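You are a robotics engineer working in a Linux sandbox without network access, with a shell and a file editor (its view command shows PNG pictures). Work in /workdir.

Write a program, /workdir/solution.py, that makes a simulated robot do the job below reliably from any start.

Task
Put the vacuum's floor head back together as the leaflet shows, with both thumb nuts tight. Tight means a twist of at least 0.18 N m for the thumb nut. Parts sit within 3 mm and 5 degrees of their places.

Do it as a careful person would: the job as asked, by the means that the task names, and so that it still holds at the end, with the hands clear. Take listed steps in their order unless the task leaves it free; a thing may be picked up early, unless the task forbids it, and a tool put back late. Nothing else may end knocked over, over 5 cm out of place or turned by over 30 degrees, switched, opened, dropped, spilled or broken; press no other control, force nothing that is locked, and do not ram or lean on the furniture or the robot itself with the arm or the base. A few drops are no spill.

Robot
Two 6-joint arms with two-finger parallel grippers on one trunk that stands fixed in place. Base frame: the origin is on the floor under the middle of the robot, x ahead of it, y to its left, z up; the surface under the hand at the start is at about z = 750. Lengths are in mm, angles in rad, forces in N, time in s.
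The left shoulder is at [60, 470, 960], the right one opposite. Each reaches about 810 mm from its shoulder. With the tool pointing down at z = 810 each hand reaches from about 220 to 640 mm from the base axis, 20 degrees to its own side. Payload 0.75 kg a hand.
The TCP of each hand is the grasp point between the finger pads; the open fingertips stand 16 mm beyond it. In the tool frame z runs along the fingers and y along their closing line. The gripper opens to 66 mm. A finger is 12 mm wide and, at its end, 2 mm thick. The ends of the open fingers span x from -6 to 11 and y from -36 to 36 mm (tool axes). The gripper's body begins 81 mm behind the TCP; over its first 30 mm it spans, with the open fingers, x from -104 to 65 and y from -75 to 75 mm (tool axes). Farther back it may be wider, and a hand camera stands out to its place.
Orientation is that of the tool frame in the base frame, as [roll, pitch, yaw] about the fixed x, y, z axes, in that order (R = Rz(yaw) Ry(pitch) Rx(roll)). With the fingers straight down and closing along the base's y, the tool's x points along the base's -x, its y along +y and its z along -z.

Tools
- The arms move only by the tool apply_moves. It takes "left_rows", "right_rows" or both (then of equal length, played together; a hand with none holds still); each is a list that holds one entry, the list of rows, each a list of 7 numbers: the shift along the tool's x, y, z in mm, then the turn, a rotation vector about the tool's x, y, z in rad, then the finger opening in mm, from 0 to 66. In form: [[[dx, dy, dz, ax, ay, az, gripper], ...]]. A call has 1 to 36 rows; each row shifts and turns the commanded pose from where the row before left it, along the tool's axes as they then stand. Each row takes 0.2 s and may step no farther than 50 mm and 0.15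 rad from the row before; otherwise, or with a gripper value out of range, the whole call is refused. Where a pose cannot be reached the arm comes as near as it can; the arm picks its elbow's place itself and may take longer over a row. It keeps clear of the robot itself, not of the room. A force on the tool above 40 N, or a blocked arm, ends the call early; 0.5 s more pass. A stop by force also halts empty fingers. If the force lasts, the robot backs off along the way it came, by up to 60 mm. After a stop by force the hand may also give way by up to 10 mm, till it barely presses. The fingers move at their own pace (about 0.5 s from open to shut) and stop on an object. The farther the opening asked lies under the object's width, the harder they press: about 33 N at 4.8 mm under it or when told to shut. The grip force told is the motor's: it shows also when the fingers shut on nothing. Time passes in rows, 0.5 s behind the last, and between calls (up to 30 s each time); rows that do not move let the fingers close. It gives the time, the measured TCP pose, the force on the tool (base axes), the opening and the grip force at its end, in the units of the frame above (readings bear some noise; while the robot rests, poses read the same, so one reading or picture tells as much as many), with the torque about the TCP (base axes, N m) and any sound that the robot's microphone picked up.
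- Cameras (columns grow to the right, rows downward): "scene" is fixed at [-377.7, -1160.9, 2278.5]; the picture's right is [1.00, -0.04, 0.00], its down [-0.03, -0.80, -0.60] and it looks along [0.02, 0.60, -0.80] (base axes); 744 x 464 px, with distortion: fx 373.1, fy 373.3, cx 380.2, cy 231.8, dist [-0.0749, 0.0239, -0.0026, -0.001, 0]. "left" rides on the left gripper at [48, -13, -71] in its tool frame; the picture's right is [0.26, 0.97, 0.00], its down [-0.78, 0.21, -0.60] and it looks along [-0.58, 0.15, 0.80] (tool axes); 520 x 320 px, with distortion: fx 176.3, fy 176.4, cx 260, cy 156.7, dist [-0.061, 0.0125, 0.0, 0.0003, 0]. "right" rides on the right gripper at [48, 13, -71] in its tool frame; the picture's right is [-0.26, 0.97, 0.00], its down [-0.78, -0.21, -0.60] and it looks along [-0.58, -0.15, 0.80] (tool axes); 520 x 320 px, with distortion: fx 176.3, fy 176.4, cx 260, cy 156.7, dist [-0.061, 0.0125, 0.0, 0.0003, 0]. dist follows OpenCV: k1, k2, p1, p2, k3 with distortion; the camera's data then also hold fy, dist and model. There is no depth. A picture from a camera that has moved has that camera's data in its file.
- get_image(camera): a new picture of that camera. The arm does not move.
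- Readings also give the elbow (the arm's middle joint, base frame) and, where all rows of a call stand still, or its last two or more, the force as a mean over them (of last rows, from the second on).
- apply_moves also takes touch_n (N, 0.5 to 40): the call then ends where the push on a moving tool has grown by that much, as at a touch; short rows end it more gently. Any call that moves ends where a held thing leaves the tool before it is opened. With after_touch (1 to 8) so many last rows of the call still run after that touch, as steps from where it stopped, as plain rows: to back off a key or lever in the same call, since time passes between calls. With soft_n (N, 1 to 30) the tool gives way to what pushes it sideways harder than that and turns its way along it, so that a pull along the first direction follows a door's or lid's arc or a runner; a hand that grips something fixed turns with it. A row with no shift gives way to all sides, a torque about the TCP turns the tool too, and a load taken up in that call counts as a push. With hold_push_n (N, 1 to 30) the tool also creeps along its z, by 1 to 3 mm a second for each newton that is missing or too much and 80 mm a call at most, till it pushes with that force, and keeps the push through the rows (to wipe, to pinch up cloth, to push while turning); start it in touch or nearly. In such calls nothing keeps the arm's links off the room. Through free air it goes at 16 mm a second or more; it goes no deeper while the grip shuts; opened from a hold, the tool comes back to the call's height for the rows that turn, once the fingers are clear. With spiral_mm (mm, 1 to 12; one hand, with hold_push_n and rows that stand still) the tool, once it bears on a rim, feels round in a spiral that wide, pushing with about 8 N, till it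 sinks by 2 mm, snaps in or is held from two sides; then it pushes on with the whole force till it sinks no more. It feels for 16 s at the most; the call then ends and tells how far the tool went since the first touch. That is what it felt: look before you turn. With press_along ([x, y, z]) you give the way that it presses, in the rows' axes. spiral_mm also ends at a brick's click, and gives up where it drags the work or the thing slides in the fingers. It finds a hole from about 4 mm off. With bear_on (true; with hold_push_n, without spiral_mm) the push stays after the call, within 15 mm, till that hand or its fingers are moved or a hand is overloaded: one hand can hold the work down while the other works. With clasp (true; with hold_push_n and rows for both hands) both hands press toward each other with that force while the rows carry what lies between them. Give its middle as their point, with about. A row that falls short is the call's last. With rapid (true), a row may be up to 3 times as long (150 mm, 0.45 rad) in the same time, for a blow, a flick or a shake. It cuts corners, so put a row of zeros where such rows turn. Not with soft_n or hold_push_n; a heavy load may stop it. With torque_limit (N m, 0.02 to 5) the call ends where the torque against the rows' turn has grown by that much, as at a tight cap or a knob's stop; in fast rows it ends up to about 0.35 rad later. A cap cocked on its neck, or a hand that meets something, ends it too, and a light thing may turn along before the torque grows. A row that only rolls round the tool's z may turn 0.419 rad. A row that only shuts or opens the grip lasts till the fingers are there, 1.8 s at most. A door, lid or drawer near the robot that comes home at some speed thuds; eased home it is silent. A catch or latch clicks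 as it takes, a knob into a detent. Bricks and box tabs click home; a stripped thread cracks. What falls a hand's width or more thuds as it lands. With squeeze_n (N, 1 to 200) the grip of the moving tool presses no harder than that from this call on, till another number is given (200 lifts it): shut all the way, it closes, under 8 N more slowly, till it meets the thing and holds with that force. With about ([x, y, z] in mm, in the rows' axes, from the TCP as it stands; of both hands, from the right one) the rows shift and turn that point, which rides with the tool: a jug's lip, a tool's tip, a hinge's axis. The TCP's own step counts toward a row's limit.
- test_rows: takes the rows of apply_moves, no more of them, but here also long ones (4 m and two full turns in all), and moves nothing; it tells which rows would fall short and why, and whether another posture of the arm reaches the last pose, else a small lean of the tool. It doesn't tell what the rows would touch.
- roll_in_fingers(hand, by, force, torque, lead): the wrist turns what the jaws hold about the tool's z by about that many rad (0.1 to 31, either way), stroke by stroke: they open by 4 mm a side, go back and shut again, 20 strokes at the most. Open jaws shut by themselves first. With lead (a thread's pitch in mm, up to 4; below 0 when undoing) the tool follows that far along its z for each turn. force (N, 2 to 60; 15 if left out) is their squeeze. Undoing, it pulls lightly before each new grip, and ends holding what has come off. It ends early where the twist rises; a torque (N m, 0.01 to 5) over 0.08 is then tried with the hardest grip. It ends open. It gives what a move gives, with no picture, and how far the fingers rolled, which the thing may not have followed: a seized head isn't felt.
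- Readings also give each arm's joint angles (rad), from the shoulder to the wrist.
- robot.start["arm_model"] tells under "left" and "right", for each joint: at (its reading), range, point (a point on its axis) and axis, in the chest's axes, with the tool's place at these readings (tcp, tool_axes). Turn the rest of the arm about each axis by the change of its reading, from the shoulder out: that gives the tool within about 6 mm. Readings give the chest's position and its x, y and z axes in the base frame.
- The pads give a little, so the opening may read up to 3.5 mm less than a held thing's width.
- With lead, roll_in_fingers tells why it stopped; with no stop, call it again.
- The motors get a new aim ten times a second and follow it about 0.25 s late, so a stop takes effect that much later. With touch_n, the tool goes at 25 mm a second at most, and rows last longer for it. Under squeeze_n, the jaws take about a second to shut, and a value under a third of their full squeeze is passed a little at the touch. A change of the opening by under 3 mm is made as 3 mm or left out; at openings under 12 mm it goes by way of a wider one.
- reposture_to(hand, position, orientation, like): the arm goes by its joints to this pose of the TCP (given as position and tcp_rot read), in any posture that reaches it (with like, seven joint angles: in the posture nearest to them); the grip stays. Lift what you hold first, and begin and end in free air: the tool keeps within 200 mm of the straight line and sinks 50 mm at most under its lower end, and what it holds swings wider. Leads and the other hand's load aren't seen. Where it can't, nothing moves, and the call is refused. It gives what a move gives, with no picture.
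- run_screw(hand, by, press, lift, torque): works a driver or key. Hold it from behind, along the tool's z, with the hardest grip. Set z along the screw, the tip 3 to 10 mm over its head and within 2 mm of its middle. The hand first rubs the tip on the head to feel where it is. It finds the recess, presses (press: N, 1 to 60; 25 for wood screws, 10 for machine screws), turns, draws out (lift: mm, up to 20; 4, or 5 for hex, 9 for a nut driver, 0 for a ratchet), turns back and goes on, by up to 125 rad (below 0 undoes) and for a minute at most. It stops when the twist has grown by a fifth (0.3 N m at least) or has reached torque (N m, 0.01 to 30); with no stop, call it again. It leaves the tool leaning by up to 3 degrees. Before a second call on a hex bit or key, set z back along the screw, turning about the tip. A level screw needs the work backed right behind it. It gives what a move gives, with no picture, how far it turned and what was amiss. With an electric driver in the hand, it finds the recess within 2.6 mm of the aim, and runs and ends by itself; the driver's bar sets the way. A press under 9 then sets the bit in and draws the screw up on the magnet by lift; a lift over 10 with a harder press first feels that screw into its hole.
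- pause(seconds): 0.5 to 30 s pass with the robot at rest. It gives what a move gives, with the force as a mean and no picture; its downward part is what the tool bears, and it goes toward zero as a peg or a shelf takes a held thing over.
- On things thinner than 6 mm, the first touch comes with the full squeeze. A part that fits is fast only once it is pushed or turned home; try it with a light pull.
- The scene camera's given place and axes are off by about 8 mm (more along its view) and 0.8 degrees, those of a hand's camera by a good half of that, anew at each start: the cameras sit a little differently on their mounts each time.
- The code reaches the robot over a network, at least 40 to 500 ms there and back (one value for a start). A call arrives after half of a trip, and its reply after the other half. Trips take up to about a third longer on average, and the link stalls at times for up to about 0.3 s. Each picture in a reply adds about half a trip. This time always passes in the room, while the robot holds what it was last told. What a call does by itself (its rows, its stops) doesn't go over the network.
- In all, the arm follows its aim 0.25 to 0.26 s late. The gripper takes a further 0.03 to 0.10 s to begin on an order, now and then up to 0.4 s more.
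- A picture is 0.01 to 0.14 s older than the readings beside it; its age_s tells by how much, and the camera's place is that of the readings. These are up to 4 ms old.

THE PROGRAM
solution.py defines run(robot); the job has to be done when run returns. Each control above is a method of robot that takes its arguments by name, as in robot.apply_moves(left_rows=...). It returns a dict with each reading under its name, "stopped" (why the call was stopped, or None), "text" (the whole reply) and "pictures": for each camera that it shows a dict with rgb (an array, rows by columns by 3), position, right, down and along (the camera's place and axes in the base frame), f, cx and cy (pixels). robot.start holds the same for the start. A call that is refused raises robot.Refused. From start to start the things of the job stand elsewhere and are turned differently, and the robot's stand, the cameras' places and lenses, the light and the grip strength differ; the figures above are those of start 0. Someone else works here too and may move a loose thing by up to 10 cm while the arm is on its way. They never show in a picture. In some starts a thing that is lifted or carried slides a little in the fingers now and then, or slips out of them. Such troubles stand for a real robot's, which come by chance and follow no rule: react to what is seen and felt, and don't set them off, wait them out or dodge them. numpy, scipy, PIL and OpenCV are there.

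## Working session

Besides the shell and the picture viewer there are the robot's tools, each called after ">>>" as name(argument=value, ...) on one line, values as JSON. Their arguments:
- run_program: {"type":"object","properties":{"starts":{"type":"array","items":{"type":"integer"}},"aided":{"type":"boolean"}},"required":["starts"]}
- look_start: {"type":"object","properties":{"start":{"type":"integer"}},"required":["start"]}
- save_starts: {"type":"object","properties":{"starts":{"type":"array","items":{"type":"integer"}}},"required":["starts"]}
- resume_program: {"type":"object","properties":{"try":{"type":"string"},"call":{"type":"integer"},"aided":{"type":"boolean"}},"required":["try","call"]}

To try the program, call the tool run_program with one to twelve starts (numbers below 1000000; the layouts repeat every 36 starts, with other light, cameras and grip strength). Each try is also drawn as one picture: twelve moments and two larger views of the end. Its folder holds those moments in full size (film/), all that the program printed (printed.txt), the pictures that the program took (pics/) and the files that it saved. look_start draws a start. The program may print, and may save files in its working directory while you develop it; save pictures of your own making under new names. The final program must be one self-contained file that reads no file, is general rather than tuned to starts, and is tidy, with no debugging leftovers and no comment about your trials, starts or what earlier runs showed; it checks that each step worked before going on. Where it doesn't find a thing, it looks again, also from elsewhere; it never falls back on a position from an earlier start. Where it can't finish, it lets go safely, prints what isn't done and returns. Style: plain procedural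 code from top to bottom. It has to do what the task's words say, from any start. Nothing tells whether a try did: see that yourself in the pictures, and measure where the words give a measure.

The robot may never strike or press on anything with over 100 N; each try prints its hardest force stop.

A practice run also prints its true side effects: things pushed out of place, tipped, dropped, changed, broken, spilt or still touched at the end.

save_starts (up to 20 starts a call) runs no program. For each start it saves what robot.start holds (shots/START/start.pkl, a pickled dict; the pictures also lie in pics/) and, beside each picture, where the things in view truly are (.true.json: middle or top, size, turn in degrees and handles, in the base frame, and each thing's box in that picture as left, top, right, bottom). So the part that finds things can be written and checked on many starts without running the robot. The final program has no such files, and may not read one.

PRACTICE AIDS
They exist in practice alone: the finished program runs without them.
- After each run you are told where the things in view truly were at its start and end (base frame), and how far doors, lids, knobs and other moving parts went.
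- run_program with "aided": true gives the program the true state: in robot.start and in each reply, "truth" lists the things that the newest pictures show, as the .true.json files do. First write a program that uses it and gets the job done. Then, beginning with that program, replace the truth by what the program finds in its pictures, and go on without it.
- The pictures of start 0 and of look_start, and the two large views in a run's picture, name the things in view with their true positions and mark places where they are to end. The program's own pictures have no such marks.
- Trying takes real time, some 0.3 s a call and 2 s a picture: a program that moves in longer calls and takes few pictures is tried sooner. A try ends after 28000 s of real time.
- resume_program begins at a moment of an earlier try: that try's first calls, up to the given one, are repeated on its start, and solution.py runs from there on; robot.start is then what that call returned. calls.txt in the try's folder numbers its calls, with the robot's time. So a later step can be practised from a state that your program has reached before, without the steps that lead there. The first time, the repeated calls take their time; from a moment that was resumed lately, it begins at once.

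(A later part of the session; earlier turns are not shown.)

```bash
cd /workdir && cat src/a_geom.py src/b_move.py src/c_cam.py
```

```text
"""Puts the vacuum's floor head together: bearing blocks, brush roller, wheels, sole plate, thumb nuts.

All places are in the board's frame: its origin is the middle of the mat, x points away from the
robot, z up. The hand cameras find themselves from the mat's printed grid, which also calibrates
the arms. Parts are found by colour and measured by fitting their edges. Lengths are in mm.
"""
from types import SimpleNamespace

import cv2
import numpy as np
import scipy.fft
from scipy.optimize import least_squares
from scipy.spatial import ConvexHull
from scipy.spatial.transform import Rotation

S = SimpleNamespace()  # what the program knows as it runs
HANDS = ("left", "right")
SIDE = {"left": 1, "right": -1}
OTHER = {"left": "right", "right": "left"}
X, Y, Z = np.eye(3)


class Trouble(Exception):
    """A step cannot be finished."""


# ---------------------------------------------------------------- poses (4 x 4 matrices)

def turn(vector):
    return cv2.Rodrigues(np.array(vector, float))[0]


def turn_of(R):
    return Rotation.from_matrix(R[:3, :3]).as_rotvec()


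def pose(place=(0, 0, 0), R=np.eye(3)):
    T = np.eye(4)
    T[:3, :3], T[:3, 3] = R[:3, :3], place
    return T


def flat(x, y, z=0, yaw=0):
    return pose((x, y, z), turn(yaw * Z))


def inv(T):
    return pose(-T[:3, :3].T @ T[:3, 3], T[:3, :3].T)


def carry(T, points):
    return np.asarray(points, float) @ T[:3, :3].T + T[:3, 3]


def nudge(T, step):
    """T shifted by step[:3] and turned about its own origin by step[3:], in the outer axes."""
    return pose(T[:3, 3] + step[:3], turn(step[3:]) @ T[:3, :3])


def gap(A, B):
    """The step that nudges A onto B."""
    return np.r_[B[:3, 3] - A[:3, 3], turn_of(B[:3, :3] @ A[:3, :3].T)]


def shifted(T, by):
    return pose(T[:3, 3] + by, T)


def backed(T, by):
    """T drawn back along its own z."""
    return shifted(T, -by * T[:3, 2])


def norm(v):
    return np.linalg.norm(v, axis=-1)


def unit(v):
    return v / np.maximum(norm(v), 1e-9)[..., None]


def wrap(angle, period=2 * np.pi):
    return (angle + period / 2) % period - period / 2


def heading(v):
    return np.arctan2(v[1], v[0])


# ---------------------------------------------------------------- the arms

SHOULDER = {hand: np.array([60., 470 * SIDE[hand], 960]) for hand in HANDS}
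UPPER_ARM, FOREARM, WRIST = np.array([59.55, 0, 300]), 300., 199.75
TIP = pose((3.5, 0, 16))  # the middle between the fingertips, in the tool's frame
DOWN = np.diag([-1., 1, -1])
LOWEST = np.array([-2.6, -1.6, .36, -1.9, .25, -3.0])
HIGHEST = np.array([2.6, 1.17, 2.9, 1.9, 2.15, 3.0])
FRICTION = np.array([4.3, 12.5, 7.5, 2.5, 2.5, 4.5]) / 1000  # by how much a moving joint trails its command
STIFFNESS = np.array([73, 265, 230, 50, 100, 20]) * 1000  # N mm for each rad


def forward(hand, q):
    """The TCP's pose in the base frame at the joint angles q."""
    waist = turn(q[0] * Z)
    forearm = waist @ turn((q[1] + q[2] - np.pi / 2) * Y)
    wrist = SHOULDER[hand] + waist @ turn(q[1] * Y) @ UPPER_ARM + FOREARM * forearm[:, 0]
    R = forearm @ turn(q[3] * X) @ turn(q[4] * Y) @ turn(q[5] * X) @ turn(np.pi / 2 * Y)
    return pose(wrist + WRIST * R[:, 2], R)


def backward(hand, T):
    """The joint angles for a pose of the TCP in the base frame; a stretched arm beyond its reach."""
    d = T[:3, 3] - WRIST * T[:3, 2] - SHOULDER[hand]
    upper, crank = norm(UPPER_ARM), np.arctan2(UPPER_ARM[0], UPPER_ARM[2])
    span = min(norm(d), upper + FOREARM - 1e-3)
    waist = heading(d)
    shoulder = (np.arctan2(norm(d[:2]), d[2]) - crank
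                - np.arccos((upper ** 2 + span ** 2 - FOREARM ** 2) / (2 * upper * span)))
    elbow = np.pi + crank - np.arccos((upper ** 2 + FOREARM ** 2 - span ** 2) / (2 * upper * FOREARM))
    M = (turn(waist * Z) @ turn((shoulder + elbow - np.pi / 2) * Y)).T @ T[:3, :3] @ turn(-np.pi / 2 * Y)
    return np.array([waist, shoulder, elbow, np.arctan2(M[1, 0], -M[2, 0]),
                     np.arccos(np.clip(M[0, 0], -1, 1)), np.arctan2(M[0, 1], M[0, 2])])


# S.cal holds the board's x, y, z and yaw in the base frame, then for each hand the errors of its
# six joint readings and of its camera's mount. S.cov is the covariance of all these.
OFFSETS = {"left": slice(4, 10), "right": slice(16, 22)}
MOUNT = {"left": slice(10, 16), "right": slice(22, 28)}


def tip_at(hand, q=None, cal=None):
    """Where the fingertips truly are over the board when the joints read q."""
    q, cal = S.q[hand] if q is None else q, S.cal if cal is None else cal
    return inv(flat(*cal[:4])) @ forward(hand, q + cal[OFFSETS[hand]]) @ TIP


def joints_for(hand, T):
    return backward(hand, flat(*S.cal[:4]) @ T @ inv(TIP)) - S.cal[OFFSETS[hand]]


def in_range(hand, q):
    both = np.array([q, q + S.cal[OFFSETS[hand]]])
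    return np.all(both > LOWEST) and np.all(both < HIGHEST)


def clear_of_robot(hand, q):
    """Whether the gripper, taken as two balls, keeps off the robot's stand and the foot of its own arm."""
    balls = carry(forward(hand, q), [(-58, 0, -131), (-4, 0, -68)])
    stand, foot = norm(np.maximum(balls[:, ::2] - [163, 818], 0)), norm(balls - [82, 470 * SIDE[hand], 852]) - 81
    return np.all(np.minimum(stand, foot) > [86, 83])


def reaches(hand, *poses):
    angles = [joints_for(hand, T) for T in poses]
    return all(in_range(hand, q) for q in angles) and all(clear_of_robot(hand, q) for q in angles)


def strain(hand, T):
    """How awkward a pose is for the arm: 0 at ease, more with a stretched elbow or a wound-up wrist."""
    q = joints_for(hand, T)
    return 8 * max(0, .8 - q[2]) + .1 * abs(q[5]) + 4 * max(0, abs(q[5]) - 2.5) + 4 * max(0, .5 - q[4])


def mount(hand, cal=None):
    """The camera's pose in the frame of the fingertips."""
    return nudge(S.mount[hand], (S.cal if cal is None else cal)[MOUNT[hand]])


def downward(place, yaw=0., lean=(0, 0, 0)):
    """A pose of the fingertips; at yaw 0 they close along y and the camera is on the robot's side."""
    return pose(place, turn(lean) @ turn(yaw * Z) @ DOWN)


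def outward(hand, place):
    """The axis about which the tool leans so that its tips reach farther toward place."""
    return np.cross(unit((place - carry(inv(flat(*S.cal[:4])), SHOULDER[hand])) * [1, 1, 0]), Z)


# ---------------------------------------------------------------- moving

def read(reply):
    S.reply = reply
    for hand in HANDS:
        R = Rotation.from_euler("xyz", reply[hand + "_tcp_rot"]).as_matrix()
        S.q[hand] = backward(hand, pose(reply[hand + "_position"], R))
        S.width[hand] = reply[hand + "_grip_width"]


def send(hand, steps, **options):
    """Plays steps in the tool's axes, a row each; gives why they were cut short, or None."""
    rows = [[*map(float, step), float(S.grip[hand])] for step in steps]
    for first in range(0, len(rows), 36):
        reply = S.robot.apply_moves(**{hand + "_rows": [rows[first:first + 36]]}, **options)
        read(reply)
        if reply["stopped"] or "out of reach" in reply["text"]:
            S.aim[hand] = S.q[hand].copy()
            return reply["stopped"] or "out of reach"
    return None


def play(hand, aims, rest=2, **options):
    """Commands the joint angles in aims, a row each."""
    poses = [forward(hand, q) for q in [S.aim[hand], *aims]]
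    steps = [inv(A) @ B for A, B in zip(poses, poses[1:])] + [np.eye(4)] * rest
    stopped = send(hand, [np.r_[T[:3, 3], turn_of(T)] for T in steps], **options)
    if stopped:
        raise Trouble(f"the {hand} arm was stopped: {stopped}")
    if S.held and hand == S.out and S.width[hand] < 4:
        raise Trouble(f"the {S.held.kind} has slipped out of the fingers")
    S.aim[hand] = aims[-1] if len(aims) else S.aim[hand]


def roll(hand, angle, step=.4, **options):
    """Turns the last joint alone to that angle; gives why it was cut short, or None."""
    by = angle - S.q[hand][5]
    count = int(abs(by) / step) + 1
    stopped = send(hand, [[0, 0, 0, 0, 0, by / count]] * count + [[0] * 6] * 2, **options)
    if not stopped:
        lead = np.r_[(S.aim[hand] - S.q[hand])[:5], by]
        S.aim[hand] = S.q[hand] + np.clip(lead, -FRICTION, FRICTION)
    return stopped


def line(hand, q0, q1, speed):
    """Joint angles, a row apart, that take the wrist along a straight line, easing in and out."""
    A, B = forward(hand, q0), forward(hand, q1)
    wrists = [T[:3, 3] - WRIST * T[:3, 2] for T in (A, B)]
    length = max(norm(B[:3, 3] - A[:3, 3]), norm(wrists[1] - wrists[0]))
    count = int(max(length / (speed * .2), np.abs(q1 - q0).sum() / .4, norm(gap(A, B)[3:]) / .08,
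                    abs(q1[5] - q0[5]) / .07)) + 1
    path = []
    for t in np.arange(1, count + 1) / count:
        t -= .4 * np.sin(2 * np.pi * t) / (2 * np.pi)
        axis = unit(A[:3, 2] + t * (B[:3, 2] - A[:3, 2]))
        across = unit(np.cross(axis, A[:3, 0] if abs(axis @ A[:3, 0]) < .9 else A[:3, 1]))
        R = np.c_[across, np.cross(axis, across), axis]
        q = backward(hand, pose(wrists[0] + t * (wrists[1] - wrists[0]) + WRIST * axis, R))
        path.append(np.r_[q[:5], q0[5] + t * (q1[5] - q0[5])])
    return path


def follow(hand, path, free=True, **options):
    """Takes the joints along path, leading each one by its friction in the way that it moves."""
    lead, at, aims = S.aim[hand] - S.q[hand], S.q[hand], []
    for q in path:
        moves = np.abs(q - at) > .0008
        lead, at = np.where(moves, FRICTION * np.sign(q - at), lead), np.where(moves, q, at)
        aims.append(at + lead)
    play(hand, aims, **options)
    if free:
        S.aim[hand] = S.q[hand] + lead


def glide(hand, *poses, speed=140, **options):
    """Moves the fingertips through the poses in straight lines."""
    if not in_range(hand, joints_for(hand, poses[-1])):
        raise Trouble(f"the {hand} arm cannot reach far enough")
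    path = [S.q[hand]]
    for T in poses:
        path += line(hand, path[-1], joints_for(hand, T), speed)
    follow(hand, path[1:], **options)


def slopes(hand, q):
    """How the fingertips shift and turn with each joint."""
    return np.array([gap(tip_at(hand, q), tip_at(hand, q + 1e-4 * e)) / 1e-4 for e in np.eye(6)])


def creep(hand, place, height_matters=.3):
    """One small shift of the command, chosen so that the joints' friction leaves the tips at place."""
    q, now, lead = S.q[hand], tip_at(hand), S.aim[hand] - S.q[hand]
    J = slopes(hand, q)
    wanted, best = place - now[:3, 3], place - now[:3, 3]
    for spacing in (1, .2):
        shifts = best + spacing * np.mgrid[-8:9, -8:9, -8:9].reshape(3, -1).T
        pull = lead + shifts @ np.linalg.inv(J)[:3]
        motion = (pull - np.clip(pull, -FRICTION, FRICTION)) @ J
        best = shifts[np.argmin((((motion[:, :3] - wanted) * [1, 1, height_matters]) ** 2).sum(1)
                                + (25 * norm(motion[:, 3:])) ** 2 + .004 * norm(shifts - wanted) ** 2)]
    start, shift = forward(hand, S.aim[hand]), turn(S.cal[3] * Z) @ best
    count = int(norm(shift) / 3) + 2
    play(hand, [backward(hand, shifted(start, shift * (i + 1) / count)) for i in range(count)], rest=1)
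    moved = S.q[hand] - q
    S.aim[hand] = S.q[hand] + np.where(np.abs(moved) > .003, FRICTION * np.sign(moved),
                                       np.clip(S.aim[hand] - S.q[hand], -FRICTION, FRICTION))


def settle(hand, place, tolerance=.7, height_matters=.3):
    for _ in range(5):
        if norm((place - tip_at(hand)[:3, 3]) * [1, 1, height_matters]) < tolerance:
            break
        creep(hand, place, height_matters)


def command(hand, aim, step=.012, rest=2):
    """Shifts the command evenly to the joint angles aim, wherever the arm itself gets."""
    count = int(np.abs(aim - S.aim[hand]).max() / step) + 1
    play(hand, list(np.linspace(S.aim[hand], aim, count + 1)[1:]), rest)


def relax(hand):
    """Takes the command back to where the arm is, so that it no longer presses."""
    command(hand, S.q[hand].copy())


def jaws(hand, width, **options):
    S.grip[hand] = width
    play(hand, [], rest=4, **options)
    return S.width[hand]


def raised(hand, T, height):
    """T lifted to at least that height, and shifted toward the shoulder or from it as far as the reach needs."""
    T = shifted(T, Z * max(0, height - T[2, 3]))
    inward = np.cross(outward(hand, T[:3, 3]), Z)
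    poses = (shifted(T, by * inward) for by in sorted(range(-40, 121, 4), key=abs))
    return next((near for near in poses if reaches(hand, near)), T)


def travel(hand, T, height=85):
    """Takes the fingertips to T over everything that stands on the board."""
    if S.out != hand:
        park(OTHER[hand])
        S.out = hand
    now = tip_at(hand)
    if norm(gap(now, T)[:2]) > 25 or norm(gap(now, T)[3:]) > .3:
        start = [raised(hand, now, height)] if now[2, 3] < height - 5 else []
        glide(hand, *start, raised(hand, T, height) if T[2, 3] < height else T)
        if T[2, 3] >= height:
            return
    glide(hand, T, speed=80)


def park(hand):
    """Takes a hand out of the other's way, over its own end of the board."""
    now = tip_at(hand)
    T = inv(flat(*S.cal[:4])) @ downward((330, 400 * SIDE[hand], 960))
    if norm(gap(now, T)[:3]) > 40:
        glide(hand, raised(hand, now, 110), T)


# ---------------------------------------------------------------- the hand cameras

def project(view, points, cam=None):
    """The pixels at which points are seen."""
    cam = view.cam if cam is None else cam
    p = (points - cam[:3, 3]) @ cam[:3, :3]
    x, y = p[..., 0] / np.maximum(p[..., 2], .01), p[..., 1] / np.maximum(p[..., 2], .01)
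    k, r2 = view.dist, np.minimum(x * x + y * y, 5)
    radial = 1 + r2 * (k[0] + r2 * (k[1] + r2 * k[4]))
    x, y = np.clip(x, -20, 20), np.clip(y, -20, 20)
    u = x * radial + 2 * k[2] * x * y + k[3] * (r2 + 2 * np.minimum(x * x, 5))
    v = y * radial + 2 * k[3] * x * y + k[2] * (r2 + 2 * np.minimum(y * y, 5))
    return np.stack([view.K[0, 2] + view.K[0, 0] * u, view.K[1, 2] + view.K[1, 1] * v], -1)


def rays(view, pixels):
    """The directions of pixels in the camera's axes, with z = 1."""
    xy = cv2.undistortPointsIter(np.array(pixels, float).reshape(-1, 1, 2), view.K, view.dist,
                                 None, None, (3, 20, 1e-6)).reshape(-1, 2)
    return np.c_[xy, np.ones(len(xy))]


def sample(image, pixels, outside=None):
    """The image's values at any array of pixels."""
    row = np.asarray(pixels, np.float32).reshape(-1, 2)
    padded = np.r_[row, np.zeros((256 - len(row) % 256, 2), np.float32)].reshape(-1, 256, 2)
    border = dict(borderMode=cv2.BORDER_REPLICATE) if outside is None else dict(borderValue=outside)
    values = cv2.remap(image, padded, None, cv2.INTER_LINEAR, **border)
    return values.reshape(-1, *image.shape[2:])[:len(row)].reshape(*np.shape(pixels)[:-1], *image.shape[2:])


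def outline(view, bodies, cam=None):
    """A picture that is 1 where any of the convex bodies, each given by its corners, is seen."""
    cam = view.cam if cam is None else cam
    image = np.zeros(view.rgb.shape[:2], np.uint8)
    for corners in bodies:
        i, j = np.triu_indices(len(corners), 1)
        t = np.linspace(0, 1, 9 if len(corners) < 30 else 3)[:, None, None]
        points = (corners[i] + t * (corners[j] - corners[i])).reshape(-1, 3)
        points = points[(points - cam[:3, 3]) @ cam[:3, 2] > 3]
        if len(points):
            hull = cv2.convexHull(np.round(project(view, points, cam) * 8).astype(np.int32))
            cv2.fillConvexPoly(image, hull, 1, shift=3)
    return image


# One finger about the middle of its tip, y outward: a wedge and the knuckle below the camera.
FINGER = [np.array([(-4.5, 0, 0), (5, 0, 0), (-4.5, 2, 0), (5, 2, 0), (-29, 7, -66), (-29, 28, -66),
                    (16, 26, -56), (15, 5, -52), (16, 9, -91), (-24, 9, -91), (16, 30, -91)], float),
          np.array([(16 + 8.5 * np.cos(a), y, -67 + 8.5 * np.sin(a))
                    for a in np.arange(10) * np.pi / 5 for y in (7, 27)])]
# Its three straight edges against the background, each with a direction that leaves the finger.
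FINGER_EDGES = [((5.1, 2.1, 0), (11.2, 15.5, -31), X, 14), ((-4.5, 0, 0), (-25.35, 5.7, -56), -X, 14),
                ((2.7, 0, 0), (-2.1, 0, 0), Z, 4)]


def fingers(width):
    return [(corners + [0, width / 2, 0]) * [1, side, 1] for side in (1, -1) for corners in FINGER]


def find_mount(hand, views):
    """Measures how the camera sits on its mount from the open fingers in its pictures."""
    grey = cv2.GaussianBlur(np.mean([v.rgb.mean(2) for v in views], 0).astype(np.float32), (0, 0), .7)
    points, along, away = [], [], []
    for side in (1, -1):
        for a, b, out, count in FINGER_EDGES:
            a, b = [(np.array(p) + [0, S.width[hand] / 2, 0]) * [1, side, 1] for p in (a, b)]
            points += [a + t * (b - a) for t in np.linspace(.08, 1, count)]
            along, away = along + [unit(b - a)] * count, away + [out] * count
    points, view = np.array(points), views[0]

    def seen(error, shift=0):
        return project(view, points + shift, nudge(S.mount[hand], error))

    error = np.zeros(6)
    normal = unit((seen(error, .2 * np.array(along)) - seen(error))[:, ::-1] * [1, -1])
    normal *= np.sign(((seen(error, .2 * np.array(away)) - seen(error)) * normal).sum(1))[:, None]
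    shifts = np.mgrid[-15:16, -15:16, -15:16].reshape(3, -1).T
    pixels, shade = seen(error, -shifts[:, None]), np.log(grey + 15)
    contrast = sample(shade, pixels + 1.5 * normal) - sample(shade, pixels - 1.5 * normal)
    error[:3] = shifts[np.clip(contrast, -.5, .7).mean(1).argmax()]
    spread = np.array([4, 4, 4, .006, .006, .006])
    for reach in (3, 2, 1.5):
        steps = np.arange(-reach - 1, reach + 1.01, .125)
        profile = sample(grey, seen(error)[:, None] + steps[:, None] * normal[:, None])
        rise = profile[:, 16:] - profile[:, :-16]
        found = seen(error) + steps[8 + rise.argmax(1), None] * normal
        weight = np.clip(rise.max(1) / 15, 0, 1) / .4
        best = least_squares(lambda e: np.r_[((seen(e) - found) * normal).sum(1) * weight, e / spread],
                             error, x_scale=spread, loss="cauchy")
        error = best.x
    part = MOUNT[hand]
    S.cal[part], S.cov[part], S.cov[:, part] = error, 0, 0
    S.cov[part, part] = np.linalg.inv(best.jac.T @ best.jac + np.diag(spread ** -2.) / 2)


MAT = np.array([184., 434])  # half sizes of the mat within the board's wooden rim


def mat_lines():
    """The mat's grid lines and outline in short pieces: points on each, the way across it, and which are outline."""
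    pieces = [(at * across + (start + np.linspace(1.5, 23.5, 12))[:, None] * along, across * (-1) ** (at < 0),
               abs(at) == half)
              for across, along, half, length in ((X, Y, *MAT), (Y, X, *MAT[::-1]))
              for at in [*np.arange(-400, 401, 50), -half, half] if abs(at) <= half
              for start in np.arange(-425, 425, 25) if abs(start + 12.5) + 12.5 < length]
    return [np.array(column) for column in zip(*pieces)]


LINES, ACROSS, RIM = mat_lines()


def rough_camera(view, cov):
    """The camera's pose, within cov of its guess, that best explains where mat, wood and red housing are seen."""
    pixels = 6 * np.argwhere(view.free[::6, ::6] > 0)[:, ::-1]
    colour, ray = sample(view.smooth, pixels) + 10, rays(view, pixels).astype(np.float32)
    warm = np.clip((np.log(colour[:, 0] / colour[:, 2]) - .27) / .12, -1, 1)
    mat = np.where(warm > 0, -warm, -warm * (np.abs(colour[:, 1] - 112) < 70))
    if landmark() is S.housing:
        red = np.where(colour[:, 0] > 2 * colour[:, 1:].max(1), 2, -np.abs(mat) * .7)
    else:
        red = np.where(colour[:, 0] > 2.6 * colour[:, 2], 2, np.maximum(mat, 0))

    def scores(errors):
        d = (Rotation.from_rotvec(errors[:, 3:]).as_matrix() @ view.cam[:3, :3]).astype(np.float32) @ ray.T
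        place = (view.cam[:3, 3] + errors[:, :3]).astype(np.float32)[..., None]
        slope = d[:, :2] / np.maximum(-d[:, 2:], .05)

        def inside(x, z, half):
            hit = place[:, :2] + slope * (place[:, 2:] - z)
            return np.clip(np.minimum(half[0] - np.abs(hit[:, 0] - x), half[1] - np.abs(hit[:, 1])) / 5 + .5, 0, 1)

        housing = np.maximum.reduce([inside(-32, 0, (60, 125)), inside(-32, 30, (60, 125)), inside(-64, 40, (28, 125))])
        return (inside(0, 0, MAT.astype(np.float32)) * (1 - housing)) @ mat + housing @ red

    dice, weight = np.random.default_rng(0), np.linalg.inv(cov)
    errors = dice.multivariate_normal(np.zeros(6), 1.5 * cov, 300 + 20 * int(min(np.sqrt(cov[0, 0]), 100)))
    for _ in range(16):
        total = np.concatenate([scores(errors[i:i + 200]) for i in range(0, len(errors), 200)])
        best = errors[np.argsort(((errors @ weight) * errors).sum(1) - total)[:20]]
        errors = np.r_[best[:5], dice.multivariate_normal(best[:10].mean(0), 1.6 * np.cov(best.T), 150)]
    return nudge(view.cam, best[0])


def peaks(profiles):
    """For the inner steps of profiles taken in half pixels: how far off the peak lies, and if it is one."""
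    left, at, right = profiles[:, :-2], profiles[:, 1:-1], profiles[:, 2:]
    offsets = np.clip(.25 * (left - right) / np.minimum(left - 2 * at + right, -1e-6), -.5, .5)
    return offsets, (at >= right) & (at > left)


def lines_seen(view, cam):
    """Looks across the pieces of the mat's lines in half pixels. Gives at each step where the line lies
    and how clear it is, and how the pieces' pixels move with the camera."""
    pixels, way = project(view, LINES, cam), unit(LINES - cam[:3, 3])
    seen = (sample(view.mat, pixels, 0) > .99) & (way @ cam[:3, 2] > .4) & (way[..., 2] < -.35)
    ok = (seen.sum(1) >= 6) & (RIM | (norm(LINES[:, 6] - cam[:3, 3]) < 480))
    points, pixels, weights = LINES[ok], pixels[ok], seen[ok] / seen[ok].sum(1, keepdims=True)
    normals = unit(np.gradient(pixels, axis=1)[..., ::-1] * [1, -1])
    normals *= np.sign(((project(view, points + ACROSS[ok, None], cam) - pixels) * normals).sum(2))[..., None]
    J = np.stack([(((project(view, points, nudge(cam, 1e-4 * e)) - pixels) * normals).sum(2) * weights).sum(1) / 1e-4
                  for e in np.eye(6)], 1)
    steps = np.arange(-25, 25.1, .5)
    grey = cv2.GaussianBlur(view.rgb.mean(2), (0, 0), .8)
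    grey = sample(grey, pixels[:, :, None] + steps[:, None] * normals[:, :, None])
    grey, squares = [(values * weights[..., None]).sum(1) for values in (grey, grey ** 2)]
    left, at, right = grey[:, :-12], grey[:, 6:-6], grey[:, 12:]
    ridge, ground = at - (left + right) / 2, 20 + (left + right) / 2
    even = (squares - grey ** 2)[:, 6:-6] < (.08 * ground) ** 2
    clear = np.clip((ridge - .3 * np.abs(left - right)) / ground * 70 - .4, 0, 1) * even * (ridge < .5 * ground)
    rise = grey[:, 8:-4] - grey[:, 4:-8]
    clear = np.where(RIM[ok, None], np.clip(rise / ground * 5 - .3, 0, 1), clear)
    offsets, highest = peaks(np.where(RIM[ok, None], rise, ridge))
    return steps[7:-7] + offsets, clear[:, 1:-1] * highest, J, RIM[ok]


def best_shift(clear, J, cov):
    """The error, of about the covariance cov, that moves most points onto clear marks; J tells how they move."""
    clear, middle = np.pad(clear.astype(np.float32), ((0, 0), (8, 8))), clear.shape[1] // 2 + 8
    dice, weight = np.random.default_rng(0), np.linalg.inv(cov)
    errors = np.r_[np.zeros((1, 6)), dice.normal(size=(3000, 6)) @ np.linalg.cholesky(cov).T]
    for blur, keep in ((2, 60), (1.4, 60), (1.1, 20), (.8, 5), (.6, 1)):
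        support = np.minimum(cv2.GaussianBlur(clear, (17, 1), 2 * blur) * blur * 5, 1)
        columns = np.clip(np.round(2 * errors @ J.T + middle).astype(int), 0, 2 * middle)
        scores = support[np.arange(len(J)), columns].mean(1) - .004 * ((errors @ weight) * errors).sum(1)
        best = errors[np.argsort(-scores)[:keep]]
        stride = np.linalg.cholesky(np.linalg.inv(9 * weight + 2 * J.T @ J / len(J) / blur ** 2))
        errors = np.r_[best, np.repeat(best, 900 // keep, 0) + dice.normal(size=(900, 6)) @ stride.T]
    return best[0]


def nearest_marks(offsets, clear, reach):
    """For each point the offset and the clearness of the best mark nearby."""
    nearest = np.arange(len(clear)), (clear * np.exp(-.5 * (offsets / (.6 * reach)) ** 2)).argmax(1)
    return offsets[nearest], clear[nearest]


def fit_mat(view, cam, cov, pixels=None):
    """The camera's pose by the mat's lines, within cov of the guess cam and, if given, within so many pixels.

    Gives the pose, its information matrix, how many pieces bear it out and what share they are."""
    _, clear, J, _ = lines_seen(view, cam)
    if len(J) < 5:
        return cam, np.eye(6), 0, 0
    weight = np.linalg.inv(cov) + (J.T @ J / len(J) / pixels ** 2 if pixels else 0)
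    error = best_shift(clear, J, np.linalg.inv(weight))
    for reach in (3, 2, 1.5, 1.5, 1.5):
        offsets, clear, J, rim = lines_seen(view, nudge(cam, error))
        off, clear = nearest_marks(offsets, clear, reach)
        JW = J.T * clear / (1 + (off / (.4 * reach)) ** 2) ** 2 / (np.where(rim, 1, .25) * reach) ** 2
        information = JW @ J + np.diag([1e-4] * 3 + [1] * 3)
        measured = error + np.linalg.solve(information, JW @ off)
        error = np.linalg.solve(information + weight, information @ measured)
    borne = clear * np.exp(-(off / .8) ** 2)
    return nudge(cam, measured), information, borne.sum(), borne.sum() / max(len(J), 1)


def camera_at(hand, q, cal):
    return tip_at(hand, q, cal) @ mount(hand, cal)


def camera_slopes(hand, q, cal):
    """How the camera's pose changes with each number of the calibration."""
    cam, J = camera_at(hand, q, cal), np.zeros((6, len(cal)))
    for i in np.r_[0:4, OFFSETS[hand], MOUNT[hand]]:
        J[:, i] = gap(cam, camera_at(hand, q, cal + 1e-4 * np.eye(len(cal))[i])) / 1e-4
    return J


def learn(view, cam, information):
    """Updates the calibration (a Kalman filter) with one measured pose of a camera."""
    noise = np.linalg.inv(information) + np.diag([.1 ** 2] * 3 + [.0004 ** 2] * 3)
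    cal = S.cal
    for _ in range(3):
        J = camera_slopes(view.hand, view.q, cal)
        gain = S.cov @ J.T @ np.linalg.inv(J @ S.cov @ J.T + noise)
        cal = S.cal + gain @ (gap(camera_at(view.hand, view.q, cal), cam) + J @ (cal - S.cal))
    S.cal, S.cov = cal, S.cov - gain @ J @ S.cov
    S.cov = (S.cov + S.cov.T) / 2


def loosen_board(by):
    """Lets the calibration expect that the board has moved by about so much."""
    S.cov[:4, :4] += np.diag([by, by, 0, by / 400]) ** 2


def camera_of(picture):
    u, _, v = np.linalg.svd(np.array([picture["right"], picture["down"], picture["along"]]).T)
    return pose(picture["position"], u @ v)


def photograph(hand):
    picture = S.robot.get_image(camera=hand)["pictures"][hand]
    K = np.array([[picture["f"], 0, picture["cx"]], [0, picture.get("fy", picture["f"]), picture["cy"]], [0, 0, 1]])
    q = backward(hand, camera_of(picture) @ inv(TIP @ S.mount[hand]))
    return SimpleNamespace(hand=hand, q=q, K=K, dist=np.array(picture.get("dist", [0] * 5), float),
                           rgb=picture["rgb"].astype(np.float32), width=S.width[hand])


def mask_fingers(view):
    covered = cv2.dilate(outline(view, fingers(view.width), mount(view.hand)), np.ones((5, 5), np.uint8))
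    view.free = np.pad(1 - covered[3:-3, 3:-3], 3).astype(np.float32)
    view.smooth, view.mat = cv2.GaussianBlur(view.rgb, (0, 0), .6), view.free


def mask_parts(view):
    """Keeps the search for the mat's lines to where nothing stands on it."""
    if S.held is not None and S.out == view.hand:
        S.held.T = tip_at(view.hand, view.q) @ S.held.grip
    covered = outline(view, [carry(part.T, SHAPES[part.kind].hull) for part in [S.housing, *S.parts]]
                      + [solid.corners for solid in FIXTURES])
    view.mat = view.free * (1 - cv2.dilate(covered, np.ones((7, 7), np.uint8)))


def locate(view):
    """Finds where over the board the camera was, and learns from it."""
    hand = view.hand
    joints, moved = OFFSETS[hand], np.minimum(np.abs(view.q - S.looked[hand]), .5)
    S.cov[joints, joints] += np.diag(.0005 ** 2 + (.002 * moved) ** 2)
    S.looked[hand] = view.q
    loosen_board(.15)
    guess, J = camera_at(hand, view.q, S.cal), camera_slopes(hand, view.q, S.cal)
    cov, slid = J @ S.cov @ J.T, J[:, :4] @ np.diag([4, 4, .5, .01]) ** 2 @ J[:, :4].T
    view.cam, view.located = guess, False
    lost = np.trace(cov[:3, :3]) > 50
    if lost:
        view.cam = rough_camera(view, cov)
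    mask_parts(view)
    if S.held is None or S.held.kind != "plate":
        cam, information, count, share = fit_mat(view, view.cam, 2 * cov + slid, 5 * lost)
        miss = gap(guess, cam)
        odd = miss @ np.linalg.solve(cov + np.linalg.inv(information), miss)
        spy(view, lost, miss, count, share, information, odd)
        view.located = count * share > 9 or count > 6 and share > .2 and odd < 40
        if view.located and odd > 40:
            loosen_board(norm(miss[:2]))
            S.cov[joints, joints] += np.eye(6) * (norm(miss[3:]) / 2) ** 2
        if view.located:
            learn(view, cam, information)
    view.cam = camera_at(hand, view.q, S.cal)
    view.tip = view.cam @ inv(mount(hand))
    return view


def look(hand):
    view = photograph(hand)
    mask_fingers(view)
    return locate(view)


def vantage(hand, place, distance, yaw=0., pixel_row=-.5, tilt=0.):
    """The pose from which the camera sees place over the fingertips, as steeply as the arm can."""
    eye = mount(hand) @ pose(distance * unit(np.array([0, pixel_row, 1])))
    for lean in np.radians(np.arange(0, 50, 4)):
        T = downward((0, 0, 0), yaw, (lean + tilt) * outward(hand, np.array(place, float)))
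        T = shifted(T, place - (T @ eye)[:3, 3])
        if reaches(hand, T) and joints_for(hand, T)[2] > .6:
            return T
    return None
```

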